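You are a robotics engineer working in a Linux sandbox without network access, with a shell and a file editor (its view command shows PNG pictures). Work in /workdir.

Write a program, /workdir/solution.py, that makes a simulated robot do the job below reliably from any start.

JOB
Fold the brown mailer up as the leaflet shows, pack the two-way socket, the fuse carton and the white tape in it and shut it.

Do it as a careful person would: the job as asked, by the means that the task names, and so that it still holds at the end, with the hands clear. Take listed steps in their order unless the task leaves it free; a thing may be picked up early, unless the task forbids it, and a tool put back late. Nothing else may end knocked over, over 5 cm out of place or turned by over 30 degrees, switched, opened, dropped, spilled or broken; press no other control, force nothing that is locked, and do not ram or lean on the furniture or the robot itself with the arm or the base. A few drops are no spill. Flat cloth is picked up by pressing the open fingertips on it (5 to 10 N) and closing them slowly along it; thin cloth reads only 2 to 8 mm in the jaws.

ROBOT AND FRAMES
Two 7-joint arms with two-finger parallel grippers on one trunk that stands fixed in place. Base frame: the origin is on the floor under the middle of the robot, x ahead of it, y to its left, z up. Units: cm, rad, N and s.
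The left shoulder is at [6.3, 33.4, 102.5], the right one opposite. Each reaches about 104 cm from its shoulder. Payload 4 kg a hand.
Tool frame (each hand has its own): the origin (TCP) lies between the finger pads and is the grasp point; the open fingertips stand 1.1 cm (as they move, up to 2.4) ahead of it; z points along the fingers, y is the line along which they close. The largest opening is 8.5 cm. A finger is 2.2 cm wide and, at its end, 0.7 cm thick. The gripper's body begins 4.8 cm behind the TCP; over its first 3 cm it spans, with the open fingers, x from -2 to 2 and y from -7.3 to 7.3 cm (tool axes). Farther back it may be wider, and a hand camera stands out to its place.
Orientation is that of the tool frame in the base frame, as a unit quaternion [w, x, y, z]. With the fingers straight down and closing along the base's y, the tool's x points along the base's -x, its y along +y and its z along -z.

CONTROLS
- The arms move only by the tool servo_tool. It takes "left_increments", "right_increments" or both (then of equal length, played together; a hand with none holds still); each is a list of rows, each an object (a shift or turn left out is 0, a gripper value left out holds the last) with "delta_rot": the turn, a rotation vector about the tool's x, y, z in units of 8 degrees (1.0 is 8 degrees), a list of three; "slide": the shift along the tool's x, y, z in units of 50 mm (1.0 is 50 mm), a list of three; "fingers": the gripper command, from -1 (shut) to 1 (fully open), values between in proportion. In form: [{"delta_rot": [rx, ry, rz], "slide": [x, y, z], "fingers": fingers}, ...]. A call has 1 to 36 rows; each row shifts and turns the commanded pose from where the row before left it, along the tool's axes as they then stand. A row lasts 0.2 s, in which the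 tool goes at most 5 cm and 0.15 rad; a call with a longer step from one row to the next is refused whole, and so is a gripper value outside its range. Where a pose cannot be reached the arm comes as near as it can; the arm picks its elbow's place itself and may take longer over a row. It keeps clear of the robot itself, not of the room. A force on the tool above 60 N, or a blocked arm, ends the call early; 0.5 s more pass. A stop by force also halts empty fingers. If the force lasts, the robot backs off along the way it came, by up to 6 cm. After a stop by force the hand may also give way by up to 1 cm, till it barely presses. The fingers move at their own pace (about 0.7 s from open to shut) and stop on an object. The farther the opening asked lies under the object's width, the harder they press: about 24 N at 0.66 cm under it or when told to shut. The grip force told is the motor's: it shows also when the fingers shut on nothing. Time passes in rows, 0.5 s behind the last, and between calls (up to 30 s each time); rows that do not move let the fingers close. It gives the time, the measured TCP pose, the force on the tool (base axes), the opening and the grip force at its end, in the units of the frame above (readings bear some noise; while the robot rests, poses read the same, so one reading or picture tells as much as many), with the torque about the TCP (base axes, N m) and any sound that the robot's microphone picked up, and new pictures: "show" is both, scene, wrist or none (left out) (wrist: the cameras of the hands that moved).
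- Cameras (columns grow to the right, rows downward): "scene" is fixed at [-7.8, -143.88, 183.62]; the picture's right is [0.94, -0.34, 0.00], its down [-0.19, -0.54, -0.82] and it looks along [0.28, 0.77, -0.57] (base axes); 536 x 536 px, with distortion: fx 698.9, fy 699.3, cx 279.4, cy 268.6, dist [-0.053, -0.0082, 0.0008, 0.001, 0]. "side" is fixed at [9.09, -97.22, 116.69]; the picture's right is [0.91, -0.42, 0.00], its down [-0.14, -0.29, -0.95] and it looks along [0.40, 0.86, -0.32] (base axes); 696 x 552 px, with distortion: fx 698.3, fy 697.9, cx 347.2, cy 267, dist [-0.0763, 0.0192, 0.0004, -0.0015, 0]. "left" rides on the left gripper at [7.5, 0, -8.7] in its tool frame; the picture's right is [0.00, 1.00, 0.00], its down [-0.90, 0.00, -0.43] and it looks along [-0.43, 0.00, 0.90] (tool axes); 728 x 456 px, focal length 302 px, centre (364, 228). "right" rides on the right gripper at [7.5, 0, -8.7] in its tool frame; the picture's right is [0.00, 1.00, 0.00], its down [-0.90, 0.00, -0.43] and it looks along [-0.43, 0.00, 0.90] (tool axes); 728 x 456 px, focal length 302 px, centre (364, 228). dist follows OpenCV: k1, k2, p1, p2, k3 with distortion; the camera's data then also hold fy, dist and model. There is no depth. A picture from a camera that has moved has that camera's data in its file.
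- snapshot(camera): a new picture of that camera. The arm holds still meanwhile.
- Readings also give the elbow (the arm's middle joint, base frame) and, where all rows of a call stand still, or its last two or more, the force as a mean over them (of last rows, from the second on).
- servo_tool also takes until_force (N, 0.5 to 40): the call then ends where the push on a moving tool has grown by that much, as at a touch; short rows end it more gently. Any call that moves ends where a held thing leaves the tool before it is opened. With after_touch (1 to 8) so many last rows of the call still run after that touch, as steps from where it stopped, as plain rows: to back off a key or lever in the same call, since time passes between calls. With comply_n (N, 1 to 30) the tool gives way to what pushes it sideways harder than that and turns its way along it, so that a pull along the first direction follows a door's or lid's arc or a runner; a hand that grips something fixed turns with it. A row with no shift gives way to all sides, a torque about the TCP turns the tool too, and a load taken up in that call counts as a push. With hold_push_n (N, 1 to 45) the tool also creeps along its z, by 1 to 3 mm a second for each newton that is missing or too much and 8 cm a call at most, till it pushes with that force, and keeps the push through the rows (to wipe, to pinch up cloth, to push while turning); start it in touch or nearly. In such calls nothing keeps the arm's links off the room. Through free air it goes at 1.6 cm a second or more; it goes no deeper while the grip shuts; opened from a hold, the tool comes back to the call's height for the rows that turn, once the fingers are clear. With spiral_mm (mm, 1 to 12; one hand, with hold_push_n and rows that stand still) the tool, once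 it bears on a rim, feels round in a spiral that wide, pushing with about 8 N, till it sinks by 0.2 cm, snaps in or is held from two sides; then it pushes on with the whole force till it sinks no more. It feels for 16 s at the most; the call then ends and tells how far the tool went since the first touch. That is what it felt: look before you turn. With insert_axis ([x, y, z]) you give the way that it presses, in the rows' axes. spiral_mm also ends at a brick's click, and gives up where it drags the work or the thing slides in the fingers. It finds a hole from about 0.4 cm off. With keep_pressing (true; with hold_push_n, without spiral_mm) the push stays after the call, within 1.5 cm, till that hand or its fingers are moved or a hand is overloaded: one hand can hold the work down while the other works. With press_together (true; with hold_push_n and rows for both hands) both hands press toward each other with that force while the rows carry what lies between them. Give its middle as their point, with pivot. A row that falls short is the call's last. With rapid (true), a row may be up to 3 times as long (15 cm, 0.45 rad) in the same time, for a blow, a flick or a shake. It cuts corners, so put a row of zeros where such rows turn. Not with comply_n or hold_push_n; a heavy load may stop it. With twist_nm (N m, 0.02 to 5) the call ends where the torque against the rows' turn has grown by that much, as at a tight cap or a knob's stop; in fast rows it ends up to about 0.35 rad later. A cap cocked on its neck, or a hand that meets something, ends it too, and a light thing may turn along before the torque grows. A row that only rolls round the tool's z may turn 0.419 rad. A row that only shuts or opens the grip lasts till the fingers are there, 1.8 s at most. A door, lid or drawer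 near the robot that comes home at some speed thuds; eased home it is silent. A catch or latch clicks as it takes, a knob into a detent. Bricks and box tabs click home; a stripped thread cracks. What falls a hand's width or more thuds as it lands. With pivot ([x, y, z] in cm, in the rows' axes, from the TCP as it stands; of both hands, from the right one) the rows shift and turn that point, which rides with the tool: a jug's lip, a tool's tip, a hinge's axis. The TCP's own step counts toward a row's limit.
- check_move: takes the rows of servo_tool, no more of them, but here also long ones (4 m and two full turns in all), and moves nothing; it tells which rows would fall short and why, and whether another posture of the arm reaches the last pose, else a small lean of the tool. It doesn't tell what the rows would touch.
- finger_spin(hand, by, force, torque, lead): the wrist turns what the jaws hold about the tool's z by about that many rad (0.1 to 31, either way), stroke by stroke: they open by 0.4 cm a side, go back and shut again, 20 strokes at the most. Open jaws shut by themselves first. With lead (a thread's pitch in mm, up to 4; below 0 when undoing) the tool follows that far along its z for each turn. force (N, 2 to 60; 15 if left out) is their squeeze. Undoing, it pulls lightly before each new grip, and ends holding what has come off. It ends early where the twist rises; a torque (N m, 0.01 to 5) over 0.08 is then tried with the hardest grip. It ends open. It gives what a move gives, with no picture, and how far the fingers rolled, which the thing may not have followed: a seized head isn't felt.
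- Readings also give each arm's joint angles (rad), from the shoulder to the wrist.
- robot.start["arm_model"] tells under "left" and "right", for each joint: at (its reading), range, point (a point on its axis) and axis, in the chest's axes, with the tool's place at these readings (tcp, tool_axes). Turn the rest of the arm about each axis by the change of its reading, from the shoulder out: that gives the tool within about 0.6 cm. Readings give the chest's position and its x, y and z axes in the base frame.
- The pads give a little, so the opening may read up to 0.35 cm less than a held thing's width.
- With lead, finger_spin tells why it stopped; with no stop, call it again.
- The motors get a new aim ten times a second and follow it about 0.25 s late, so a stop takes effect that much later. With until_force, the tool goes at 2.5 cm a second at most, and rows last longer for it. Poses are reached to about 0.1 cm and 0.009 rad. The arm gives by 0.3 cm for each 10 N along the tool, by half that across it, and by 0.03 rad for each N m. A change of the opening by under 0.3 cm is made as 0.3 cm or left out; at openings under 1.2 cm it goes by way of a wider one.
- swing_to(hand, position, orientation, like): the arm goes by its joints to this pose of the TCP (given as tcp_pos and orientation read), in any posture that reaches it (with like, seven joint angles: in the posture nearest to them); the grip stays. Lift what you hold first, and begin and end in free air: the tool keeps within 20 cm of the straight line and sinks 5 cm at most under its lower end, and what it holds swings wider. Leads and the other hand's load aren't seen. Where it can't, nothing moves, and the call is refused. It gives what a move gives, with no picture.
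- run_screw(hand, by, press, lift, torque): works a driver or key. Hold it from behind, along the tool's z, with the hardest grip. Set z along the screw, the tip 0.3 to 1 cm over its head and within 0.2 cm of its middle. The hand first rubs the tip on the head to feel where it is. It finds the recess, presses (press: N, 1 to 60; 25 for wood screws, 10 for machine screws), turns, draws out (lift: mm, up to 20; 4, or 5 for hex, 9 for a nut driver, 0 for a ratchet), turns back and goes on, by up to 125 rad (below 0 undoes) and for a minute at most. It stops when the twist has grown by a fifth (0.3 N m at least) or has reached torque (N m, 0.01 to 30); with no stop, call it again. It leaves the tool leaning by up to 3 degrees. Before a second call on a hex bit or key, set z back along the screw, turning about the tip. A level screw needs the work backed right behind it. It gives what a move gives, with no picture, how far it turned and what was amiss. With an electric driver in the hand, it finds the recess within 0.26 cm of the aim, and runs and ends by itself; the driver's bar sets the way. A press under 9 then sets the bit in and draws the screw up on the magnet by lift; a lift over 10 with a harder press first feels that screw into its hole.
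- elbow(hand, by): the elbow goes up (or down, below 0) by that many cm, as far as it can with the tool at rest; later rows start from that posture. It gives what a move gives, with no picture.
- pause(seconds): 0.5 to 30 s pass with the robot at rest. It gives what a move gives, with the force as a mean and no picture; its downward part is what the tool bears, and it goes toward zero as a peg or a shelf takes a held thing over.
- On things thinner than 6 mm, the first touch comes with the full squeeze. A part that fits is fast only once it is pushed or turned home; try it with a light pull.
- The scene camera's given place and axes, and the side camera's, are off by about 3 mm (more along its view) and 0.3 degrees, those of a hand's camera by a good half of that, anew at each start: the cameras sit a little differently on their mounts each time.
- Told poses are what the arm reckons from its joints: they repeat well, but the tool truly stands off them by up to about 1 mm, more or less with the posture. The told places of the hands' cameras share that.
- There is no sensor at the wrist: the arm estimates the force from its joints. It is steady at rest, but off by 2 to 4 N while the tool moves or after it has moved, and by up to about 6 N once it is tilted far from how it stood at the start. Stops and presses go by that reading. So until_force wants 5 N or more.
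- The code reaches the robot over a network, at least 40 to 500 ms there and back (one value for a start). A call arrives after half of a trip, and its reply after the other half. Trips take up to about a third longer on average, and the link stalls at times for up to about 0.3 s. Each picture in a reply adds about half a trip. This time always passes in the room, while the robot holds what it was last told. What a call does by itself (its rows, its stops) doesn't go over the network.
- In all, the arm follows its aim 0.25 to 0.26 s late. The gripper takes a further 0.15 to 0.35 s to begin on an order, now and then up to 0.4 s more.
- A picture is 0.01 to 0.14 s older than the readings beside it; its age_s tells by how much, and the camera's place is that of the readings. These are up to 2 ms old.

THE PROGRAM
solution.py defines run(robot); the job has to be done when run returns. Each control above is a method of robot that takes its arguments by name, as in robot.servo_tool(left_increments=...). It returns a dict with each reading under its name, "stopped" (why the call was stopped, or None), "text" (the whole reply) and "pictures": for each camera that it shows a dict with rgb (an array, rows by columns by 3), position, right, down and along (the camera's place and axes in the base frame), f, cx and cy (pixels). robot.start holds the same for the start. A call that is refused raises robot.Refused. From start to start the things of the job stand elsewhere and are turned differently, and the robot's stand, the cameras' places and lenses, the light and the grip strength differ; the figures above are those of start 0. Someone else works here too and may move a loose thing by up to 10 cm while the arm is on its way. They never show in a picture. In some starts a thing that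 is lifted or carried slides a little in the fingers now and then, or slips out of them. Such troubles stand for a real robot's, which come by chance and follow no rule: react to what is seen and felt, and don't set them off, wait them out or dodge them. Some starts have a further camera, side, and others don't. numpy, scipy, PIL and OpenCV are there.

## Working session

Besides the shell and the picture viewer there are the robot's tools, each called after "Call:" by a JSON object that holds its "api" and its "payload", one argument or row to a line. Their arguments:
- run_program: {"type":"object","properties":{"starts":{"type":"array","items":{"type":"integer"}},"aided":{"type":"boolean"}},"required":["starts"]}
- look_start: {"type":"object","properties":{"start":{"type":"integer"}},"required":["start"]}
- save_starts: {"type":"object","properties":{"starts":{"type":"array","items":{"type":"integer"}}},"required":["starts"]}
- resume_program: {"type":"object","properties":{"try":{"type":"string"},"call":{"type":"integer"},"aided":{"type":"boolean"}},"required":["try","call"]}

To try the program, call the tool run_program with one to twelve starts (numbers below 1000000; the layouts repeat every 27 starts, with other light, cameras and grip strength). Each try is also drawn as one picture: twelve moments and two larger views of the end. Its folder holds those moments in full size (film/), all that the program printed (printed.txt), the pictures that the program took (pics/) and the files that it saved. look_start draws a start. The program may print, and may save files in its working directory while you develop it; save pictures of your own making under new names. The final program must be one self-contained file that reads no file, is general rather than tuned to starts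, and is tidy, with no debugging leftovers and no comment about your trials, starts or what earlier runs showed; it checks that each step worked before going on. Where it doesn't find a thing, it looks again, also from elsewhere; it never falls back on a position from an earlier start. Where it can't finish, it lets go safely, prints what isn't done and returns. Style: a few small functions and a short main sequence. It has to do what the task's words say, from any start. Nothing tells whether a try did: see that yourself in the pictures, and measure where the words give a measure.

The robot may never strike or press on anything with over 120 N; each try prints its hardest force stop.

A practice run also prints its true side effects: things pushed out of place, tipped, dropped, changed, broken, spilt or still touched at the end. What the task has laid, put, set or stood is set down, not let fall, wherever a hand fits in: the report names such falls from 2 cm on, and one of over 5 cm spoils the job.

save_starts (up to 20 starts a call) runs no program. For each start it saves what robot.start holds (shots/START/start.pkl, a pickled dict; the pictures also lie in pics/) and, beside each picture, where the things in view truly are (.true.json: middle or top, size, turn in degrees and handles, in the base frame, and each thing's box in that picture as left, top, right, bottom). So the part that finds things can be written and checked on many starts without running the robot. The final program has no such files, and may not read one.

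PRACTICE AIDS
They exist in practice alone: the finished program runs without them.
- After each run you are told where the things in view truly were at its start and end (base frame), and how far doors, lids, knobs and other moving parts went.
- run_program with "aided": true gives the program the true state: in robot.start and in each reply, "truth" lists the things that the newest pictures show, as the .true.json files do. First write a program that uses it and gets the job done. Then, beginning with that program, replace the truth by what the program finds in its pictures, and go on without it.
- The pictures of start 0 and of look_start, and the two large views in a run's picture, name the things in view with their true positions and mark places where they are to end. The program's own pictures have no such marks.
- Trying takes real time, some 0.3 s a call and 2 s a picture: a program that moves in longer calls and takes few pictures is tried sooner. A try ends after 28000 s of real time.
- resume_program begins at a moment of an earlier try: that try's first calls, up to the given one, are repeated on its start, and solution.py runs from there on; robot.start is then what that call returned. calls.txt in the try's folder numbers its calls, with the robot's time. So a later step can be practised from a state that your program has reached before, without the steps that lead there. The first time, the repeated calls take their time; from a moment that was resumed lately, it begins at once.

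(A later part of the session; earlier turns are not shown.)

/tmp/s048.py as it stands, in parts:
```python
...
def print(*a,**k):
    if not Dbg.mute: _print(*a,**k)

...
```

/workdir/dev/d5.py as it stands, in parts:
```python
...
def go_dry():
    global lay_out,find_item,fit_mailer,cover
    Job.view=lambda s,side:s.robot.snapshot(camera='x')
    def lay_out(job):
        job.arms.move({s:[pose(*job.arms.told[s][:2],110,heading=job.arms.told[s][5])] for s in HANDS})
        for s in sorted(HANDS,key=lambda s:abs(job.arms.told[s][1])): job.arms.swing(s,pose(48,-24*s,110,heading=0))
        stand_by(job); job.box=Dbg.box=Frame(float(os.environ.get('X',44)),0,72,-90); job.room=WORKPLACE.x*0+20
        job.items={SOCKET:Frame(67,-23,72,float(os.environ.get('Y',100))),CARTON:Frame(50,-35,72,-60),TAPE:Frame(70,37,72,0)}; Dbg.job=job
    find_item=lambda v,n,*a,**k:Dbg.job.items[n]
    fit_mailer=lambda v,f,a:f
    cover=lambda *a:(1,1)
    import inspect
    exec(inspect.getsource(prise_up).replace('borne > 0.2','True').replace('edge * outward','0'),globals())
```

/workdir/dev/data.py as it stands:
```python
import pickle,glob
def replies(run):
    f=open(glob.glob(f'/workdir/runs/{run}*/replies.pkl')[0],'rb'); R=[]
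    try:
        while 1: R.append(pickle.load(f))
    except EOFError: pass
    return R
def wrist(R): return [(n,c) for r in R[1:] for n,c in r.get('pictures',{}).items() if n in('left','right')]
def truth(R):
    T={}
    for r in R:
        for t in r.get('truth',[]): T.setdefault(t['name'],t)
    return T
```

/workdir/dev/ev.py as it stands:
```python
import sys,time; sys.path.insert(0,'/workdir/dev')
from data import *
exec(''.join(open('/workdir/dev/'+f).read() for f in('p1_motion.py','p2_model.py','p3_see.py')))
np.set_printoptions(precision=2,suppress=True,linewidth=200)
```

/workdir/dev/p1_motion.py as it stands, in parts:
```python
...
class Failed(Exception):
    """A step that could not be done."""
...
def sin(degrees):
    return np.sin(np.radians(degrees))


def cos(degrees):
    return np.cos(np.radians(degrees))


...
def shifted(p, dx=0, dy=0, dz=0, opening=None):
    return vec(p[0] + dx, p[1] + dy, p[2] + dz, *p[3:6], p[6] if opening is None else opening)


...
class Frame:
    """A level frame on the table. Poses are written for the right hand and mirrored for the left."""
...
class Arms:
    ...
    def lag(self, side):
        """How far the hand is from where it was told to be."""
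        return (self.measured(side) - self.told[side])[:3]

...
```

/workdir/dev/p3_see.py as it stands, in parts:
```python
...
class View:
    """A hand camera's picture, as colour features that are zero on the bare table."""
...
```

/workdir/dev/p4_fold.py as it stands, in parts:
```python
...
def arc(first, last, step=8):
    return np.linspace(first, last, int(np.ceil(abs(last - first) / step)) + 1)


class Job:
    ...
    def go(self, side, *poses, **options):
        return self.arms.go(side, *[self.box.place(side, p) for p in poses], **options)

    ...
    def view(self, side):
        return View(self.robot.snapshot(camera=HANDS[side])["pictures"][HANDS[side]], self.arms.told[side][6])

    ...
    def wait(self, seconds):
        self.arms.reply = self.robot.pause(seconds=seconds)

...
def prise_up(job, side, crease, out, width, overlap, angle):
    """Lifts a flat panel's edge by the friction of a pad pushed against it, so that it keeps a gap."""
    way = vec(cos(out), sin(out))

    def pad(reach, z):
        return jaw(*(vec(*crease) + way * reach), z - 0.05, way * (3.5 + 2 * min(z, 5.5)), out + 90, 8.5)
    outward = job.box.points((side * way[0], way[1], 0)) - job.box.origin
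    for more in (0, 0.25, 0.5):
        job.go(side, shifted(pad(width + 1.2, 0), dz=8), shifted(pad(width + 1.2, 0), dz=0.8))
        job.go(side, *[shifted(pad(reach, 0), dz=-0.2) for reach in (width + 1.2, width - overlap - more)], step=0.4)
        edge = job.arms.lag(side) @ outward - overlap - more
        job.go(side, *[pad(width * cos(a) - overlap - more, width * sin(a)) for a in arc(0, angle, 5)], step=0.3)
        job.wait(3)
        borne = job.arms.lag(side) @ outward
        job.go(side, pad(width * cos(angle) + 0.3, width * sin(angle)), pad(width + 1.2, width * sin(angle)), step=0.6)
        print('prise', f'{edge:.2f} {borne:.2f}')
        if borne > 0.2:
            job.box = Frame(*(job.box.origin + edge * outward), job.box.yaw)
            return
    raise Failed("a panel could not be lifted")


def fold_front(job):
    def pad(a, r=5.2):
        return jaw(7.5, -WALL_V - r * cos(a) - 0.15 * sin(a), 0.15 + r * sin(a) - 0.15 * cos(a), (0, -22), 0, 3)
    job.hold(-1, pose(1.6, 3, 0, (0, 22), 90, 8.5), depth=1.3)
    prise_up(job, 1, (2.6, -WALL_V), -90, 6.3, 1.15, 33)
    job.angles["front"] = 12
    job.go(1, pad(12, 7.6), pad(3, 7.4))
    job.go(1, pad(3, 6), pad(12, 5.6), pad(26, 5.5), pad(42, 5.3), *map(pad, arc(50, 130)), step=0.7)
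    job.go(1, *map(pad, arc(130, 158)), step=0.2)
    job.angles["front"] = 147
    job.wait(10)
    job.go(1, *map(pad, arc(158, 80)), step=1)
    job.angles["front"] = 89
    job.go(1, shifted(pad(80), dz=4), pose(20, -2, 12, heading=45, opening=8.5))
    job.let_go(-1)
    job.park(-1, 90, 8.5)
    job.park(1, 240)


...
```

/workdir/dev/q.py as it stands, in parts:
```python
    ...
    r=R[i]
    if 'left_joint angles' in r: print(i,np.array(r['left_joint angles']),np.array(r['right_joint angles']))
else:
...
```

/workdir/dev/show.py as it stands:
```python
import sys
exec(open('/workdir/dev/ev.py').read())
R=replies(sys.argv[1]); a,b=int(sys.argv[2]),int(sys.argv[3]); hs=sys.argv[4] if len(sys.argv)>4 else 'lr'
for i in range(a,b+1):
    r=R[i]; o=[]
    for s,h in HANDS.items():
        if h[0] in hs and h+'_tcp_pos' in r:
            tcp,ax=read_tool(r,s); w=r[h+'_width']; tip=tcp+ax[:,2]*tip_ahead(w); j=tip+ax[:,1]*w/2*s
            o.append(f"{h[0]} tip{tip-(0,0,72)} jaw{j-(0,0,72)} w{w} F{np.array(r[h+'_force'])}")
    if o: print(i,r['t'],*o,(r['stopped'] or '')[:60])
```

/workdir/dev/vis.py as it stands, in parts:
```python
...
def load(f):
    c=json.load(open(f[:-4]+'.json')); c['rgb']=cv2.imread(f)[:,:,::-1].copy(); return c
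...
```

```bash
cd /workdir; python3 dev/show.py 049_start0 205 211 lr | cut -c1-200; python3 dev/show.py 049_start4 184 190 lr| cut -c1-200
```

```text
205 605.6 r tip[ 35.04 -26.98  12.12] jaw[ 35.02 -31.24  12.11] w8.53 F[ 0.6 -1.3 -1.8] l tip[37.52  3.07  0.41] jaw[37.52  3.07  0.41] w0.0 F[ 1.1  0.7 24.4] 
206 607.3 r tip[ 37.29 -19.87   1.09] jaw[ 37.26 -24.13   0.83] w8.53 F[ 1.5 -2.2  1.5] l tip[37.52  3.07  0.41] jaw[37.52  3.07  0.41] w0.0 F[ 0.9  0.8 24.2] 
207 609.8 r tip[ 37.32 -18.58   0.16] jaw[ 37.28 -22.85  -0.03] w8.55 F[  1.5 -15.5   5.3] l tip[37.51  3.25  0.41] jaw[37.51  3.25  0.41] w0.0 F[ 0.1  2.3 25.9] 
208 617.2 r tip[ 37.25 -15.17   6.52] jaw[ 37.23 -19.31   5.5 ] w8.53 F[-2.1 -3.9  1. ] l tip[37.51  3.32  0.41] jaw[37.51  3.32  0.41] w0.0 F[-0.4  3.2 26.3] 
209 620.9 r tip[ 37.26 -15.15   6.53] jaw[ 37.24 -19.29   5.5 ] w8.53 F[-2.  -3.7  1.1] l tip[37.51  3.32  0.41] jaw[37.51  3.32  0.41] w0.0 F[-0.1  2.9 26.2] 
210 623.5 r tip[ 37.32 -20.01   6.49] jaw[ 37.31 -24.15   5.45] w8.53 F[-0.9 -1.1  0.2] l tip[37.51  3.32  0.41] jaw[37.51  3.32  0.41] w0.0 F[-0.2  3.1 26.3] 
211 625.0 r tip[ 37.31 -19.96   1.15] jaw[ 37.28 -24.22   0.88] w8.53 F[ 0.8 -1.5  0.7] l tip[37.51  3.32  0.41] jaw[37.51  3.32  0.41] w0.0 F[-0.6  2.8 25.8] 
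184 577.1 r tip[ 41.69 -26.95  12.04] jaw[ 41.66 -31.2   12.02] w8.51 F[-1.8  1.  -1.1] l tip[44.08  3.15  0.24] jaw[44.08  3.15  0.24] w0.0 F[ 0.8  0.6 23.9] 
185 579.6 r tip[ 44.1  -19.8    1.08] jaw[ 44.07 -24.05   0.81] w8.51 F[-2.5  0.6 -1.5] l tip[44.08  3.15  0.24] jaw[44.08  3.15  0.24] w0.0 F[ 0.8  0.6 24.2] 
186 582.2 r tip[ 44.1  -18.64   0.23] jaw[ 44.06 -22.92   0.03] w8.56 F[ -0.5 -14.7   3.9] l tip[44.1   3.42  0.25] jaw[44.1   3.42  0.25] w0.0 F[ 0.6  3.7 25. ] 
187 589.6 r tip[ 43.98 -15.23   6.64] jaw[ 43.95 -19.39   5.64] w8.56 F[-4.1 -4.9  3.7] l tip[44.12  3.47  0.25] jaw[44.12  3.47  0.25] w0.0 F[ 0.7  4.3 24.8] 
188 593.3 r tip[ 43.99 -15.2    6.63] jaw[ 43.96 -19.36   5.63] w8.56 F[-3.7 -4.5  3.5] l tip[44.13  3.47  0.25] jaw[44.13  3.47  0.25] w0.0 F[ 0.8  4.4 24.7] 
189 595.9 r tip[ 44.07 -19.91   6.44] jaw[ 44.07 -24.03   5.39] w8.51 F[-1.3  0.7 -2.1] l tip[44.13  3.47  0.25] jaw[44.13  3.47  0.25] w0.0 F[ 0.7  4.3 25.1] 
190 597.5 r tip[ 44.05 -19.84   1.09] jaw[ 44.03 -24.09   0.82] w8.51 F[-0.5  1.4 -1.4] l tip[44.13  3.47  0.25] jaw[44.13  3.47  0.25] w0.0 F[ 0.8  4.2 24.7] 
```

```bash
cd /workdir; python3 - <<'E'
s=open('dev/p4_fold.py').read()
old=s[s.index('    for more in (0, 0.25'):s.index('def fold_front')]
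s=s.replace(old,'''    job.go(side, shifted(pad(width + 1.2, 0), dz=8), shifted(pad(width + 1.2, 0), dz=0.8))
    job.go(side, *[shifted(pad(reach, 0), dz=-0.2) for reach in (width + 1.2, width - overlap)], step=0.4)
    held_back = job.arms.lag(side) @ outward
    job.go(side, *[pad(width * cos(a) - overlap, width * sin(a)) for a in arc(0, angle, 5)], step=0.3)
    job.wait(3)
    job.go(side, pad(width * cos(angle) + 0.3, width * sin(angle)), pad(width + 1.2, width * sin(angle)), step=0.6)
    print('prise', f'{held_back - overlap:.2f}')
    if held_back < 0.2:
        raise Failed("the finger missed a panel's edge")
    job.box = Frame(*(job.box.origin + (held_back - overlap) * outward), job.box.yaw)


''')
open('dev/p4_fold.py','w').write(s)
E
sed -i "s/replace('borne > 0.2','True').replace('edge \* outward','0')/replace('held_back < 0.2','False').replace('(held_back - overlap) * outward','0')/" dev/d5.py; dev/all; tail -3 dev/d5.py
```

```text
    cover=lambda *a:(1,1)
    import inspect
    exec(inspect.getsource(prise_up).replace('held_back < 0.2','False').replace('(held_back - overlap) * outward','0'),globals())
```

Call:
{"api": "run_program", "payload": {
  "starts": [0,4,7],
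  "aided": true
}}

```text
start 0: the program ran to its end; ended at 1183 s after 396 calls; force stops 0; side effects: none; picture: runs/050_start0/film.png
truly, at the start (base frame, cm): brown mailer middle [31.0, -16.2, 72.1], turned -93.0 degrees; two-way socket middle [53.8, -25.4, 73.3], turned -116.0 degrees; brown mailer inside top [31.4, -16.2, 72.3], turned -93.0 degrees; fuse carton middle [64.7, -31.6, 72.9], turned 77.0 degrees; white tape middle [44.8, 14.1, 72.9], turned -154.0 degrees; brown mailer left inner wall middle [32.2, 3.7, 72.2], turned to -0.0 degrees (shut 90.0, open 0.0); brown mailer left wall top middle [32.0, 0.3, 72.2], turned to -0.0 degrees (shut 90.0, open 0.0); brown mailer left back ear middle [40.4, -4.7, 72.2], turned to 0.0 degrees (shut 90.0, open 0.0); brown mailer left outer wall middle [31.8, -3.2, 72.2], turned to -0.0 degrees (shut 90.0, open 0.0); brown mailer left lid wing middle [49.1, -6.2, 72.1], turned to 0.0 degrees (shut 90.0, open 0.0); brown mailer right lid wing middle [47.9, -28.2, 72.1], turned to 0.0 degrees (shut 90.0, open 0.0); brown mailer left front ear middle [23.1, -3.7, 72.2], turned to -0.0 degrees (shut 90.0, open 0.0); brown mailer back wall middle [39.8, -16.7, 72.1], turned to -0.0 degrees (shut 90.0, open 0.0); brown mailer right back ear middle [39.0, -28.6, 72.1], turned to 0.0 degrees (shut 90.0, open 0.0); brown mailer right inner wall middle [29.9, -36.1, 72.2], turned to -0.0 degrees (shut 90.0, open 0.0); brown mailer lid middle [48.5, -17.2, 72.1], turned to -0.0 degrees (shut 90.0, open 0.0)
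truly, at the end (base frame, cm): brown mailer middle [49.0, 1.0, 72.1], turned -90.0 degrees; two-way socket middle [50.4, -6.2, 73.3], turned 4.0 degrees; brown mailer inside top [49.4, 1.0, 72.3], turned -90.0 degrees; fuse carton middle [49.9, 5.9, 73.2], turned 4.0 degrees; white tape middle [49.6, -0.1, 73.2], turned 36.0 degrees; brown mailer left lid wing middle [50.5, 9.6, 82.7], turned to 92.8 degrees (shut 90.0, open 0.0); brown mailer right inner wall middle [48.9, -14.9, 76.7], turned to 89.7 degrees (shut 90.0, open 0.0); brown mailer left wall top middle [49.1, 10.6, 78.5], turned to 78.1 degrees (shut 90.0, open 0.0); brown mailer right lid wing middle [50.4, -7.8, 82.7], turned to 87.7 degrees (shut 90.0, open 0.0); brown mailer right wall top middle [48.9, -15.3, 73.6], turned to 1.1 degrees (shut 90.0, open 0.0); brown mailer left outer wall middle [49.1, 10.9, 75.3], turned to 89.7 degrees (shut 90.0, open 0.0); brown mailer left back ear middle [52.3, 10.5, 75.2], turned to 89.5 degrees (shut 90.0, open 0.0); brown mailer left inner wall middle [49.1, 10.2, 75.5], turned to 101.1 degrees (shut 90.0, open 0.0); brown mailer left front ear middle [46.0, 10.6, 75.2], turned to 89.5 degrees (shut 90.0, open 0.0); brown mailer tuck flap middle [47.8, 1.0, 88.9], turned to 62.5 degrees (shut 90.0, open 0.0); brown mailer right outer wall middle [48.9, -11.9, 72.9], turned to 12.8 degrees (shut 90.0, open 0.0)
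truly, parts that move: brown mailer left inner wall turns from 90 (shut) to 0 (open) degrees: -0 at the start, -0.1 to 140.5 on the way, 101.1 at the end; brown mailer left wall top turns from 90 (shut) to 0 (open) degrees: -0 at the start, -0.1 to 80.7 on the way, 78.1 at the end; brown mailer left back ear turns from 90 (shut) to 0 (open) degrees: 0 at the start, -50 to 145.1 on the way, 89.5 at the end; brown mailer left outer wall turns from 90 (shut) to 0 (open) degrees: -0 at the start, -0.1 to 90.5 on the way, 89.7 at the end; brown mailer left lid wing turns from 90 (shut) to 0 (open) degrees: 0 at the start, -21.7 to 158.1 on the way, 92.8 at the end; brown mailer right lid wing turns from 90 (shut) to 0 (open) degrees: 0 at the start, 0 to 155.1 on the way, 87.7 at the end; brown mailer left front ear turns from 90 (shut) to 0 (open) degrees: -0 at the start, -39.9 to 146.8 on the way, 89.5 at the end; brown mailer back wall turns from 90 (shut) to 0 (open) degrees: -0 at the start, -0 to 153.7 on the way, 90.1 at the end
#10 read_scene (30.7,-16.3,-94) e(-0.30,-0.10,-0.6) edge 21 two-(53.8,-25.5,244) fuse(64.8,-31.8,78) whit(44.4,14.2,-10)
#10 find_spot 1 [ 55. -34.]
#17 pick right two-way socket True w=3.67
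#30 read_scene (30.7,-16.3,-93) e(-0.30,-0.15,-0.2) edge 21 two-(55.2,-34.0,244) fuse(64.9,-31.8,78) whit(44.4,14.2,-10)
#30 find_spot -1 [46. 30.]
#37 pick left white tape True w=4.72
#50 read_scene (30.8,-16.3,-93) e(-0.25,-0.10,-0.4) edge 21 two-(55.2,-34.0,244) fuse(64.8,-31.8,78) whit(46.3,29.6,-10)
#57 slide_blank (30.7,-16.3,-93)(38.0,-0.0,-90)(38.0,-0.0,-90)
#65 read_scene (37.8,-0.1,-90) e(-0.20,-0.10,-0.4) edge 21 two-(55.2,-34.0,244) fuse(64.8,-31.8,78) whit(46.3,29.6,-10)
#71 LOOK flat fit  e(-0.15,-0.40,0.0) box  e(0.00,-0.00,0.0) 0.94 M(0.0,0.0) y0 
prise -0.20
#100 LOOK front fit  e(-0.10,-0.40,0.2) box  e(-0.10,0.10,-1.0) 0.94 M(0.1,0.3) y1 fw=89 lfe=-20 rfe=-20
prise 0.12
#140 LOOK back fit  e(-0.70,-0.28,0.2) box  e(0.00,0.32,-1.0) 0.87 M(0.2,-0.0) y1 lbe=-26 lfe=-20 lwing=14 rbe=-26 rfe=-20
#165 LOOK rears fit  e(-0.05,-0.18,0.2) box  e(-0.10,0.32,-1.0) 0.94 M(0.3,0.1) y1 lfe=-20 lwing=14 rbe=87 rfe=91
#198 LOOK lears fit  e(-0.15,-0.13,0.0) box  e(0.00,0.42,-1.0) 0.88 M(0.4,-0.0) y1 lfe=86 lwing=-4 rbe=87 rfe=91
prise 0.16
#233 LOOK rside fit  e(-0.35,-0.34,-0.6) box  e(-0.70,0.06,3.0) 0.89 M(0.2,0.7) y-3 lfe=86 lwing=-4 rbe=87 rfe=91 riw=91 row=12
prise 0.05
#254  l e(0.01,0.08,0.27) F(-4,-1,8) w0.95 r e(-0.17,0.06,1.26) F(5,-2,18) M(-0.0,1.4) liw=100 lwt=80 heard: click, click
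#269 LOOK lside fit  e(0.30,-1.09,3.2) box  e(-1.30,-0.09,0.0) 0.90 M(-0.1,16.1) y0 lbe=90 lfe=90 liw=100 lwing=-4 low=90 lwt=79 rfe=90 riw=90 row=12
#276 pick right two-way socket True w=3.67
two-way socket (array([5.41, 0.1 , 0.3 ]), np.int64(180))
#295 pick right fuse carton True w=4.00
fuse carton (array([-5.24,  0.39,  0.3 ]), np.int64(4))
#314 pick left white tape True w=4.55
white tape (array([0.12, 0.34, 0.3 ]), np.int64(-10))
#329 LOOK packed fit  e(-0.15,-0.59,0.0) box  e(0.30,-1.09,3.2) 0.79 M(-1.1,-0.2) y-3 lbe=90 lfe=90 liw=100 lwing=-4 low=90 lwt=79 rfe=90 riw=90 row=12
  !! ["stopped in row 8 (left hand): the force on the tool changed by as much as was asked; the commanded pose now lies on the row's line, as far along as the tool got"]
#396 LOOK shut fit  e(-0.25,-5.49,0.0) box  e(5.15,-1.49,0.0) 0.83 M(-1.5,-5.1) y0 lbe=90 lfe=90 liw=101 lwing=93 low=90 lwt=78 riw=90 rwing=88 row=13 tuck=62
t 1182.9

start 4: the program ran to its end; ended at 1172 s after 376 calls; force stops 0; side effects: none; picture: runs/050_start4/film.png
truly, at the start (base frame, cm): brown mailer middle [53.9, -11.9, 72.1], turned -102.0 degrees; two-way socket middle [47.8, -39.9, 73.0], turned 170.0 degrees; brown mailer inside top [54.3, -12.0, 72.3], turned -102.0 degrees; fuse carton middle [62.6, -35.1, 72.9], turned -49.0 degrees; white tape middle [63.3, 23.0, 72.9], turned 0.0 degrees; brown mailer left inner wall middle [58.2, 7.6, 72.1], turned to 0.0 degrees (shut 90.0, open 0.0); brown mailer left wall top middle [57.4, 4.2, 72.1], turned to 0.0 degrees (shut 90.0, open 0.0); brown mailer left outer wall middle [56.7, 0.8, 72.1], turned to -0.0 degrees (shut 90.0, open 0.0); brown mailer left front ear middle [48.0, 1.7, 72.1], turned to -0.0 degrees (shut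 90.0, open 0.0); brown mailer left back ear middle [64.9, -2.0, 72.1], turned to 0.0 degrees (shut 90.0, open 0.0); brown mailer right inner wall middle [49.7, -31.3, 72.1], turned to 0.0 degrees (shut 90.0, open 0.0); brown mailer right wall top middle [50.4, -28.0, 72.1], turned to 0.0 degrees (shut 90.0, open 0.0); brown mailer right outer wall middle [51.1, -24.6, 72.1], turned to -0.0 degrees (shut 90.0, open 0.0); brown mailer front wall middle [45.3, -10.0, 72.1], turned to 0.0 degrees (shut 90.0, open 0.0); brown mailer right back ear middle [59.8, -25.5, 72.1], turned to 0.0 degrees (shut 90.0, open 0.0); brown mailer right front ear middle [42.9, -21.8, 72.1], turned to -0.0 degrees (shut 90.0, open 0.0)
truly, at the end (base frame, cm): brown mailer middle [52.4, -0.1, 72.1], turned -90.0 degrees; two-way socket middle [52.2, -6.3, 73.3], turned 0.0 degrees; brown mailer inside top [52.8, -0.1, 72.3], turned -90.0 degrees; fuse carton middle [52.3, 5.6, 73.2], turned -179.0 degrees; white tape middle [51.9, -0.4, 73.2], turned -176.0 degrees; brown mailer left wall top middle [52.3, 9.4, 78.5], turned to 78.8 degrees (shut 90.0, open 0.0); brown mailer right wall top middle [52.5, -9.6, 78.5], turned to 80.2 degrees (shut 90.0, open 0.0); brown mailer left outer wall middle [52.3, 9.8, 75.3], turned to 89.7 degrees (shut 90.0, open 0.0); brown mailer left front ear middle [49.1, 9.4, 75.2], turned to 89.5 degrees (shut 90.0, open 0.0); brown mailer left inner wall middle [52.3, 9.1, 75.5], turned to 100.4 degrees (shut 90.0, open 0.0); brown mailer right outer wall middle [52.5, -9.9, 75.3], turned to 89.6 degrees (shut 90.0, open 0.0); brown mailer left lid wing middle [52.4, 8.4, 76.0], turned to 94.5 degrees (shut 90.0, open 0.0); brown mailer right front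 ear middle [49.3, -9.6, 75.2], turned to 89.5 degrees (shut 90.0, open 0.0); brown mailer right lid wing middle [52.5, -8.8, 75.9], turned to 90.4 degrees (shut 90.0, open 0.0); brown mailer right inner wall middle [52.5, -9.2, 75.5], turned to 99.0 degrees (shut 90.0, open 0.0); brown mailer left back ear middle [55.4, 9.4, 75.1], turned to 89.5 degrees (shut 90.0, open 0.0)
truly, parts that move: brown mailer left inner wall turns from 90 (shut) to 0 (open) degrees: 0 at the start, 0 to 139.2 on the way, 100.4 at the end; brown mailer left wall top turns from 90 (shut) to 0 (open) degrees: 0 at the start, 0 to 80.8 on the way, 78.8 at the end; brown mailer left outer wall turns from 90 (shut) to 0 (open) degrees: -0 at the start, -0 to 90.5 on the way, 89.7 at the end; brown mailer left front ear turns from 90 (shut) to 0 (open) degrees: -0 at the start, -40.5 to 145.7 on the way, 89.5 at the end; brown mailer left back ear turns from 90 (shut) to 0 (open) degrees: 0 at the start, -45.6 to 147 on the way, 89.5 at the end; brown mailer right inner wall turns from 90 (shut) to 0 (open) degrees: 0 at the start, 0 to 136.8 on the way, 99 at the end; brown mailer right wall top turns from 90 (shut) to 0 (open) degrees: 0 at the start, -0.7 to 82.1 on the way, 80.2 at the end; brown mailer right outer wall turns from 90 (shut) to 0 (open) degrees: -0 at the start, -0 to 90.5 on the way, 89.6 at the end
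#10 read_scene (53.9,-12.0,-103) e(0.05,-0.10,-0.6) edge 36 two-(47.9,-39.9,350) fuse(62.7,-35.2,310) whit(63.3,23.1,-10)
#10 find_spot -1 [54. 30.]
#17 pick left white tape True w=4.67
#30 read_scene (53.9,-12.0,-102) e(0.00,-0.15,-0.4) edge 36 two-(47.9,-39.9,350) fuse(62.8,-35.2,310) whit(53.7,29.7,-10)
#37 slide_blank (53.9,-12.0,-102)(44.4,-0.0,-90)(44.4,-0.0,-90)
#45 read_scene (44.6,-0.1,-90) e(-0.05,-0.10,-0.4) edge 36 two-(47.9,-40.0,350) fuse(62.7,-35.2,310) whit(53.6,29.7,-10)
#51 LOOK flat fit  e(-0.20,-0.15,-0.4) box  e(-0.20,-0.00,0.0) 0.97 M(0.0,0.0) y0 
prise -0.49
#80 LOOK front fit  e(-0.11,-0.25,0.4) box  e(-0.11,-0.00,0.0) 0.97 M(-0.0,0.6) y0 fw=89 lfe=-20 rfe=-20
prise -0.02
#120 LOOK back fit  e(-0.41,-0.17,0.2) box  e(0.09,0.08,0.0) 0.92 M(0.1,-0.1) y0 lbe=-23 lfe=-20 lwing=14 rbe=-23 rfe=-20
#144 LOOK rears fit  e(-0.11,-0.12,0.4) box  e(0.09,0.08,0.0) 0.98 M(0.1,-0.1) y0 lfe=-20 lwing=14 rbe=86 rfe=87
#177 LOOK lears fit  e(-0.11,-0.17,0.6) box  e(0.19,0.08,0.0) 0.95 M(0.1,-0.2) y0 lfe=86 lwing=-4 rbe=86 rfe=87
prise -0.08
#198  r e(0.03,0.09,0.40) F(2,-4,8) w0.96 l e(0.09,0.15,1.22) F(-4,-0,22) M(-0.2,0.1) riw=100 rwt=80 heard: click, click
#212 LOOK rside fit  e(-0.16,-0.14,-0.4) box  e(-0.11,-0.14,0.0) 0.93 M(-0.2,0.1) y0 lbe=87 lfe=86 lwing=-4 rfe=90 riw=98 row=90 rwt=81
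prise -0.03
#234  l e(-0.01,0.07,0.25) F(-3,-1,10) w0.96 r e(-0.11,0.05,1.14) F(3,-4,16) M(0.1,0.2) bw=89 liw=100 lwt=80 heard: click, click
#249 LOOK lside fit  e(-0.80,-0.27,0.0) box  e(-0.10,0.13,0.0) 0.87 M(0.2,8.2) y0 lfe=90 liw=100 lwing=-4 low=90 lwt=80 rbe=90 rfe=90 riw=98 row=90 rwt=81
#257 pick right two-way socket True w=3.71
two-way socket (array([5.75, 0.4 , 0.3 ]), np.int64(180))
#276 pick right fuse carton True w=4.00
fuse carton (array([-5.15,  0.6 ,  0.3 ]), np.int64(182))
#295 pick left white tape True w=4.56
white tape (array([0.15, 0.25, 0.3 ]), np.int64(-10))
#310 LOOK packed fit  e(-0.75,-0.27,0.2) box  e(-0.80,-0.27,0.0) 0.74 M(-0.3,0.8) y0 lbe=90 lfe=90 liw=100 lwing=-4 low=90 lwt=80 rfe=90 riw=99 row=90 rwt=81
#376 LOOK shut fit  e(-0.10,-0.17,1.0) box  e(-0.05,-0.27,0.2) 0.93 M(-0.3,0.1) y-0 lbe=90 lfe=90 liw=100 lwing=94 low=90 lwt=79 rfe=90 riw=99 rwing=90 row=90 rwt=80
t 1171.6

start 7: the program ran to its end; ended at 1167 s after 422 calls; force stops 0; side effects: none; picture: runs/050_start7/film.png
truly, at the start (base frame, cm): brown mailer middle [59.1, -5.0, 72.2], turned 116.0 degrees; two-way socket middle [70.2, -34.7, 73.0], turned -110.0 degrees; brown mailer inside top [58.7, -5.2, 72.3], turned 116.0 degrees; fuse carton middle [54.3, -35.9, 72.9], turned 37.0 degrees; white tape middle [70.0, 17.0, 72.9], turned 97.0 degrees; brown mailer left lid wing middle [48.1, -22.6, 72.2], turned to -0.0 degrees (shut 90.0, open 0.0); brown mailer left back ear middle [56.5, -19.6, 72.2], turned to -0.0 degrees (shut 90.0, open 0.0); brown mailer right inner wall middle [50.4, 12.9, 72.2], turned to -0.0 degrees (shut 90.0, open 0.0); brown mailer right wall top middle [51.9, 9.8, 72.2], turned to -0.0 degrees (shut 90.0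, open 0.0); brown mailer left inner wall middle [67.7, -22.9, 72.2], turned to -0.0 degrees (shut 90.0, open 0.0); brown mailer right back ear middle [46.0, 2.0, 72.2], turned to -0.0 degrees (shut 90.0, open 0.0); brown mailer right outer wall middle [53.4, 6.7, 72.2], turned to 0.0 degrees (shut 90.0, open 0.0); brown mailer left wall top middle [66.2, -19.9, 72.2], turned to -0.0 degrees (shut 90.0, open 0.0); brown mailer left outer wall middle [64.7, -16.7, 72.2], turned to 0.0 degrees (shut 90.0, open 0.0); brown mailer lid middle [43.4, -12.6, 72.2], turned to -0.0 degrees (shut 90.0, open 0.0); brown mailer right lid wing middle [38.5, -2.7, 72.2], turned to -0.0 degrees (shut 90.0, open 0.0)
truly, at the end (base frame, cm): brown mailer middle [50.5, -0.7, 72.1], turned -88.0 degrees; two-way socket middle [51.0, -6.5, 73.3], turned 92.0 degrees; brown mailer inside top [50.9, -0.7, 72.3], turned -88.0 degrees; fuse carton middle [50.6, 5.7, 73.2], turned -179.0 degrees; white tape middle [50.9, -0.1, 73.2], turned -79.0 degrees; brown mailer left lid wing middle [50.5, 7.9, 81.3], turned to 92.7 degrees (shut 90.0, open 0.0); brown mailer right lid wing middle [51.0, -9.3, 81.3], turned to 91.6 degrees (shut 90.0, open 0.0); brown mailer left wall top middle [50.2, 8.8, 78.5], turned to 78.4 degrees (shut 90.0, open 0.0); brown mailer right wall top middle [50.8, -10.2, 78.5], turned to 77.3 degrees (shut 90.0, open 0.0); brown mailer left outer wall middle [50.2, 9.1, 75.3], turned to 89.7 degrees (shut 90.0, open 0.0); brown mailer left inner wall middle [50.2, 8.4, 75.5], turned to 100.8 degrees (shut 90.0, open 0.0); brown mailer right outer wall middle [50.8, -10.6, 75.3], turned to 89.7 degrees (shut 90.0, open 0.0); brown mailer left front ear middle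 [47.0, 8.7, 75.2], turned to 89.5 degrees (shut 90.0, open 0.0); brown mailer left back ear middle [53.3, 8.9, 75.1], turned to 89.5 degrees (shut 90.0, open 0.0); brown mailer right front ear middle [47.7, -10.3, 75.2], turned to 89.5 degrees (shut 90.0, open 0.0); brown mailer right inner wall middle [50.8, -9.8, 75.5], turned to 101.9 degrees (shut 90.0, open 0.0)
truly, parts that move: brown mailer left lid wing turns from 90 (shut) to 0 (open) degrees: -0 at the start, -21.2 to 155.9 on the way, 92.7 at the end; brown mailer left back ear turns from 90 (shut) to 0 (open) degrees: -0 at the start, -38.7 to 147.2 on the way, 89.5 at the end; brown mailer right inner wall turns from 90 (shut) to 0 (open) degrees: -0 at the start, -0 to 139.8 on the way, 101.9 at the end; brown mailer right wall top turns from 90 (shut) to 0 (open) degrees: -0 at the start, -0.6 to 80.6 on the way, 77.3 at the end; brown mailer left inner wall turns from 90 (shut) to 0 (open) degrees: -0 at the start, -0 to 140.9 on the way, 100.8 at the end; brown mailer right back ear turns from 90 (shut) to 0 (open) degrees: -0 at the start, -38.7 to 146.5 on the way, 89.5 at the end; brown mailer right outer wall turns from 90 (shut) to 0 (open) degrees: 0 at the start, 0 to 90.5 on the way, 89.7 at the end; brown mailer left wall top turns from 90 (shut) to 0 (open) degrees: -0 at the start, -0.1 to 81.9 on the way, 78.4 at the end
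4,-35.9,38) whit(70.1,37.3,-10)
#38 slide_blank (59.1,-5.1,-244)(44.0,-0.0,-90)(52.2,0.2,-178)
#46 read_scene (52.3,0.2,-178) e(0.10,0.00,-0.2) edge 32 two-(70.3,-34.7,250) fuse(54.4,-35.9,38) whit(70.1,37.4,-10)
#54 slide_blank (52.3,0.2,-178)(44.0,-0.0,-90)(44.0,-0.0,-90)
#62 read_scene (49.4,1.9,-132) e(0.05,-0.05,0.2) edge 32 two-(70.3,-34.7,250) fuse(54.4,-35.9,38) whit(70.1,37.3,-10)
#69 slide_blank (49.4,1.9,-132)(44.0,-0.0,-90)(44.0,-0.0,-90)
#77 read_scene (44.2,-0.1,-91) e(0.05,-0.05,0.2) edge 32 two-(70.3,-34.7,250) fuse(54.4,-35.9,38) whit(70.1,37.3,-10)
#83 LOOK flat fit  e(-0.00,-0.20,0.6) box  e(-0.20,-0.00,1.0) 0.97 M(0.0,0.0) y0 
prise -0.26
#112 LOOK front fit  e(0.01,-0.25,0.2) box  e(-0.24,0.10,-1.0) 0.97 M(0.1,0.5) y1 fw=88 lfe=-17 rfe=-17
prise -0.15
#152 LOOK back fit  e(-0.24,-0.15,0.6) box  e(0.06,0.05,-1.0) 0.94 M(0.2,-0.1) y1 lbe=-19 lfe=-17 lwing=15 rbe=-19 rfe=-17
#176 LOOK rears fit  e(0.06,-0.05,0.6) box  e(0.06,0.05,-1.0) 0.98 M(0.0,-0.1) y1 lbe=-19 lfe=-17 lwing=15 rbe=86 rfe=88
#209 LOOK lears fit  e(-0.04,-0.10,1.2) box  e(0.06,0.15,0.0) 0.94 M(0.1,-0.1) y0 lfe=85 lwing=-4 rbe=86 rfe=88
prise 0.04
#230  r e(0.06,0.08,0.34) F(1,-7,10) w0.96 l e(0.07,0.06,1.18) F(-4,-3,24) M(-0.1,0.1) riw=100 rwt=80 heard: click, click
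#244 LOOK rside fit  e(-0.24,-0.09,0.0) box  e(-0.24,0.01,0.0) 0.91 M(0.0,0.2) y0 lbe=87 lfe=85 lwing=-4 rfe=90 riw=100 row=90 rwt=79
prise -0.00
#265  l e(-0.01,0.08,0.36) F(-1,-5,10) w0.96 r e(-0.17,0.16,1.22) F(4,-6,22) M(0.0,0.2) bw=89 liw=100 lwt=81 heard: click, click
#285 LOOK lside fit  e(-0.75,-0.09,0.0) box  e(-0.20,-0.09,0.0) 0.82 M(-0.1,8.9) y0 lbe=90 lfe=90 liw=100 lwing=-4 low=90 lwt=79 rfe=90 riw=100 row=90 rwt=79
#302 pick right two-way socket True w=6.20
two-way socket (array([6.6 , 0.75, 0.3 ]), np.int64(270))
#321 pick right fuse carton True w=4.00
fuse carton (array([-5.25,  0.75,  0.3 ]), np.int64(182))
#340 pick left white tape True w=4.72
white tape (array([0.25, 0.5 , 0.3 ]), np.int64(-10))
#355 LOOK packed fit  e(-0.95,-0.14,0.6) box  e(-0.75,0.71,0.0) 0.73 M(0.7,0.7) y0 lfe=90 liw=100 lwing=-4 low=90 lwt=79 rbe=90 rfe=90 riw=101 row=90 rwt=78
  !! ["stopped in row 13 (left hand): the force on the tool changed by as much as was asked; the commanded pose now lies on the row's line, as far along as the tool got"]
#422 LOOK shut fit  e(-0.05,-0.14,1.4) box  e(1.75,-0.34,-1.4) 0.91 M(-0.4,-1.7) y1 lbe=90 lfe=90 liw=101 lwing=93 low=90 lwt=78 rfe=90 riw=102 rwing=92 row=90 rwt=77
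t 1166.8
```

```bash
cd /workdir; cp solution.py /tmp/s050.py; cat >> dev/show.py <<'E'
    if len(sys.argv)>5:
        print('      ',*[f"{''.join(w[0] for w in t['name'].split()[2:])}={t['now']:.0f}" if 'now' in t else f"M{t['centre'][:2]}{t['yaw']}" for t in r.get('truth',[]) if any(t['name'].endswith(k) for k in sys.argv[5].split(','))])
E
python3 dev/show.py 050_start0 206 219 r "right inner wall,right outer wall,right wall top,mailer" | cut -c1-200; python3 dev/show.py 050_start4 190 198 r "right inner wall,right outer wall,right wall top,mailer"| cut -c1-200; python3 - <<'E'
exec(open('dev/ev.py').read())
R=replies('050_start0')
for i in range(208,216): print(i,R[i]['right_joint angles'],R[i]['right_elbow'])
R=replies('050_start4')
for i in range(190,196): print(i,R[i]['right_joint angles'],R[i]['right_elbow'])
E
```

```text
206 615.2 r tip[ 37.43 -19.73   1.05] jaw[ 37.42 -23.99   0.79] w8.53 F[ 0.6 -2.1 -0.4] 
       M[38.2, -0.3]-89.0 riw=1 rwt=0 row=0
207 617.7 r tip[ 37.3  -18.75   0.14] jaw[ 37.27 -23.02  -0.03] w8.55 F[ -0.9 -20.3   5.3] 
       M[38.2, 0.1]-89.0 riw=0 rwt=0 row=-0
208 625.1 r tip[ 37.22 -15.31   6.65] jaw[ 37.19 -19.47   5.67] w8.55 F[-2.4 -6.2  7.4] 
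       M[38.2, 0.4]-89.0 riw=53 rwt=8 row=-0
209 628.9 r tip[ 37.23 -15.3    6.64] jaw[ 37.19 -19.46   5.66] w8.55 F[-2.2 -5.9  7.2] 
       M[38.2, 0.4]-89.0 riw=55 rwt=7 row=-0
210 631.6 r tip[ 37.4  -19.93   6.45] jaw[ 37.39 -24.07   5.41] w8.53 F[ 0.5 -1.4  1.1] 
       M[38.2, 0.4]-89.0 riw=28 rwt=0 row=0
211 634.7 r tip[ 35.17 -27.11  12.05] jaw[ 35.17 -27.11  12.05] w0.0 F[-0.2  0.  -1.1] 
       M[38.2, 0.4]-89.0 riw=28
212 636.2 r tip[ 35.13 -27.06  12.03] jaw[ 35.13 -27.06  12.03] w0.0 F[ 0.8 -2.4 -0.3] 
       M[38.2, 0.4]-89.0 riw=28
213 638.6 r tip[ 37.48 -24.01   1.  ] jaw[ 37.48 -24.01   1.  ] w0.0 F[ 0.7 -0.7 -0.8] 
       M[38.2, 0.4]-89.0 riw=28 rwt=0 row=0
214 644.9 r tip[ 36.88 -10.24   9.4 ] jaw[37.44 -7.96 10.73] w5.4 F[ 0.9 -3.9  0.3] 
       M[38.2, 0.4]-89.0 riw=81 rwt=12 row=32
215 651.3 r tip[37.5  -8.65  3.32] jaw[37.5  -7.31  3.32] w2.67 F[ 2.2 -1.4 -0.2] 
       M[38.2, 0.4]-89.0 riw=146 row=14 rwt=8
216 654.4 r tip[38.07 -9.47  3.13] jaw[38.07 -9.17  3.13] w0.6 F[-1.2 -1.1  1.9] 
       M[38.2, 0.4]-89.0 riw=146 row=6 rwt=6
217 656.2 r tip[38.12 -9.48  3.13] jaw[38.12 -9.15  3.13] w0.65 F[-0.5 -1.5  1.6] 
       M[38.2, 0.3]-89.0 riw=146 row=7 rwt=6
218 660.0 r tip[38.11 -9.48  3.13] jaw[38.11 -9.18  3.13] w0.6 F[-0.5 -0.9  1.9] 
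       M[38.2, 0.3]-89.0 riw=146 row=7 rwt=6
219 665.0 r tip[38.18 -9.53  2.47] jaw[38.18 -9.19  2.47] w0.68 F[-0.5 -2.3  1.1] 
       M[38.2, 0.1]-89.0 riw=152 row=9 rwt=6
190 604.8 r tip[ 41.89 -26.93  12.14] jaw[ 41.89 -26.93  12.14] w0.0 F[-1.5  0.6 -1.6] 
       M[44.8, 0.3]-90.0 riw=24
191 606.3 r tip[ 41.88 -27.    12.04] jaw[ 41.88 -27.    12.04] w0.0 F[-2.6  0.9 -1.5] 
       M[44.8, 0.3]-90.0 riw=24
192 608.7 r tip[ 44.12 -23.89   1.  ] jaw[ 44.12 -23.89   1.  ] w0.0 F[-1.2 -0.2 -2.3] 
       M[44.8, 0.3]-90.0 riw=24 rwt=3 row=0
193 615.1 r tip[ 43.6  -10.16   9.45] jaw[44.19 -7.85 10.79] w5.47 F[-0.6  0.4 -0.7] 
       M[44.8, 0.3]-90.0 riw=44 rwt=12 row=77
194 621.5 r tip[44.13 -8.57  3.43] jaw[44.14 -7.27  3.43] w2.59 F[-1.   0.5  2. ] 
       M[44.8, 0.3]-90.0 rwt=12 riw=137 row=90
195 625.2 r tip[44.64 -9.16  3.27] jaw[44.65 -8.51  3.27] w1.31 F[-2.   3.8 -2.3] 
       M[44.8, 0.3]-90.0 rwt=43 riw=129 row=90
196 626.9 r tip[44.74 -9.43  3.22] jaw[44.74 -8.89  3.21] w1.09 F[-1.4  0.4  0.7] 
       M[44.8, 0.1]-89.0 rwt=53 riw=124 row=90
197 630.2 r tip[44.75 -9.41  3.15] jaw[44.75 -8.96  3.15] w0.91 F[-3.2  0.8 -0.3] 
       M[44.9, 0.2]-90.0 rwt=59 riw=121 row=90
198 635.1 r tip[44.78 -9.47  2.9 ] jaw[44.78 -8.99  2.9 ] w0.96 F[-4.4 -1.7  8.2] 
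       M[45.0, 0.2]-90.0 rwt=80 riw=100 row=90
208 [0.033, 0.564, -0.377, 2.218, -0.065, 0.314, -0.295] [28.29, -32.81, 138.19]
209 [0.033, 0.564, -0.379, 2.218, -0.065, 0.314, -0.295] [28.29, -32.81, 138.19]
210 [-0.162, 0.571, -0.433, 2.257, -0.042, 0.302, -0.166] [28.09, -37.2, 138.0]
211 [-0.298, 0.344, -0.613, 2.229, 0.325, 0.651, 0.499] [19.0, -37.7, 142.2]
212 [-0.398, 0.377, -0.75, 2.229, 0.417, 0.67, 0.922] [19.6, -39.49, 141.79]
213 [-1.136, 1.34, -0.953, 2.115, 0.41, 0.487, 1.679] [22.4, -70.39, 112.59]
214 [-0.546, 0.853, -1.117, 2.25, 0.843, 0.335, 1.829] [32.32, -49.99, 130.6]
215 [0.136, 0.803, -0.775, 1.995, 0.873, 0.716, 1.674] [35.8, -29.6, 132.0]
190 [-0.112, 0.421, -0.36, 2.035, 0.216, 0.723, 0.661] [22.81, -35.48, 140.98]
191 [-0.211, 0.445, -0.497, 2.035, 0.312, 0.733, 1.084] [23.3, -37.41, 140.62]
192 [-0.983, 1.283, -0.878, 1.927, 0.103, 0.562, 1.906] [27.71, -66.9, 114.89]
193 [-0.501, 0.88, -1.031, 2.044, 0.541, 0.433, 2.185] [33.69, -49.09, 129.7]
194 [0.15, 0.824, -0.653, 1.81, 0.703, 0.754, 1.953] [36.4, -29.1, 131.31]
195 [1.414, 0.848, 0.88, 2.274, 1.107, -0.283, 1.143] [11.7, -1.62, 129.91]
```

```bash
cd /workdir; for s in 0 4 7; do python3 dev/offline.py 050_start$s /tmp/s050.py & done; wait; python3 - <<'E'
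import pickle,numpy as np
np.set_printoptions(precision=2,suppress=True,linewidth=200)
for s in (0,4,7):
    L=pickle.load(open(f'/tmp/log_050_start{s}.pkl','rb'))
    last=None
    for n,w,t,m,r,mv in L:
        if 'prise_up' in w:
            if w!=last: print(); print(s,w,end=': '); side=mv[0]; h0=m[-side][:2].copy(); k=0; ax=0 if 'front' in w else 1; b0=None
            last=w; k+=1
            M=[x for x in r.get('truth',[]) if x['name']=='brown mailer']
            if M and b0 is None: b0=M[0]['centre'][ax]
            if k in(2,3,5): print(f"[hold {m[-side][ax]-h0[ax]:.2f} box {M[0]['centre'][ax]-b0 if M else 9:.1f} lag {(m[side]-t[side])[ax]:.2f} F {r[('right' if side>0 else 'left')+'_force'][ax]}]",end=' ')
E
python3 dev/show.py 050_start7 286 302 r | cut -c1-120; ls runs/050_start7/pics/*right.png | tail -12
```

```text
0 fold_front553>prise_up: [hold 0.11 box 0.1 lag -0.95 F -13.4] [hold 0.26 box 0.3 lag -0.65 F -9.8] 
0 fold_front553>prise_up>wait: 286 789.7 r tip[ 49.45 -27.21  12.03] jaw[ 52.06 -28.72  12.03] w6.04 F[-0.8  1.3  0.3] 
287 795.3 r tip[ 70.21 -34.81  16.  ] jaw[ 67.38 -33.75  16.  ] w6.04 F[-0.8  0.5  0.5] 
288 796.2 r tip[ 70.26 -34.79   9.02] jaw[ 67.43 -33.74   9.02] w6.04 F[-1.4  1.9  0.7] 
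290 797.4 r tip[ 70.14 -34.9    3.46] jaw[ 67.31 -33.85   3.46] w6.04 F[-2.2  0.7  0.6] 
291 799.2 r tip[ 70.16 -34.9    0.64] jaw[ 67.33 -33.85   0.64] w6.04 F[-1.1  0.3  1.1] 
292 801.8 r tip[ 70.15 -34.89   0.69] jaw[ 70.15 -34.89   0.69] w0.0 F[-1.1  0.3  0.7] 
293 804.3 r tip[ 70.16 -34.9    0.64] jaw[ 67.31 -33.84   0.64] w6.08 F[-0.8  1.6  0.9] 
294 805.5 r tip[ 70.2  -34.88   8.99] jaw[ 67.35 -33.82   8.99] w6.08 F[-2.3  0.5  0.5] 
296 809.3 r tip[ 76.67 -35.52  15.96] jaw[ 75.35 -39.47  15.97] w8.32 F[-1.   0.5  1.2] 
297 810.3 r tip[ 76.7  -35.39   8.93] jaw[ 75.37 -39.33   8.94] w8.32 F[-2.2  0.6  1.1] 
299 811.4 r tip[ 76.86 -35.41   3.28] jaw[ 75.4  -39.3    3.27] w8.32 F[-0.6  0.8  0.7] 
300 813.2 r tip[ 76.87 -35.4    0.52] jaw[ 75.41 -39.29   0.51] w8.32 F[-1.   0.9  0.3] 
301 815.5 r tip[ 76.88 -35.38   1.2 ] jaw[ 75.79 -38.28   1.19] w6.2 F[-1.6  1.1 -0.9] 
302 816.6 r tip[ 76.82 -35.39   3.85] jaw[ 75.73 -38.29   3.84] w6.2 F[-1.6  1.4 -1.2] 
runs/050_start7/pics/212_right.png
runs/050_start7/pics/249_right.png
runs/050_start7/pics/286_right.png
runs/050_start7/pics/330_right.png
runs/050_start7/pics/337_right.png
runs/050_start7/pics/343_right.png
runs/050_start7/pics/346_right.png
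runs/050_start7/pics/361_right.png
runs/050_start7/pics/366_right.png
runs/050_start7/pics/381_right.png
runs/050_start7/pics/404_right.png
runs/050_start7/pics/475_right.pngTraceback (most recent call last):
  File "<stdin>", line 8, in <module>
IndexError: list index out of range
```

```bash
cd /workdir; cat > dev/looks.py <<'E'
"""collect looks of runs: list of (run,label,views,truth frame,truth angles)"""
exec(open('/workdir/dev/ev.py').read())
import re
def key(n):
    w=n.split(); s={'left':-1,'right':1}.get(w[0]); n=' '.join(w[1:]) if s else n
    n={'front wall':'front','back wall':'back','tuck flap':'tuck','lid wing':'wing','outer wall':'outer','inner wall':'inner','wall top':'top'}.get(n,n)
    return (n,s) if s else n
def looks(run):
    R=replies(run); out=[]
    for m in re.finditer(r'#(\d+) LOOK (\w+)',open(glob.glob(f'/workdir/runs/{run}*/printed.txt')[0]).read()):
        n=int(m[1]); A={}; M=None
        for r in R[:n+12]:
            for t in r.get('truth',[]):
                if 'now' in t and t['name'].startswith('brown') and (r['t']<=R[n]['t'] if 't' in r else True): A[key(t['name'][13:])]=t['now']
        for r in R[:n]:
            for t in r.get('truth',[]):
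                if t['name']=='brown mailer': M=Frame(*t['centre'][:2],72,t['yaw'])
        V=[View(c,0) for r in R[n-2:n] for k,c in r['pictures'].items()]
        out.append((run,m[2],V,M,A))
    return out
E
python3 - <<'E'
exec(open('dev/looks.py').read())
L=looks('050_start4'); ims=[]
for run,lab,V,M,A in L:
    if lab in('front','lears','lside','shut'):
        v=V[0]; a=v.camera['rgb'][...,::-1].copy()
        b=cv2.cvtColor(np.uint8(v.card*127+128),cv2.COLOR_GRAY2BGR)
        ims.append(np.hstack([a,b])[:400])
cv2.imwrite('/tmp/a.png',cv2.resize(np.vstack(ims),None,fx=.75,fy=.75,interpolation=cv2.INTER_AREA))
E
```

```text
(no output)
```

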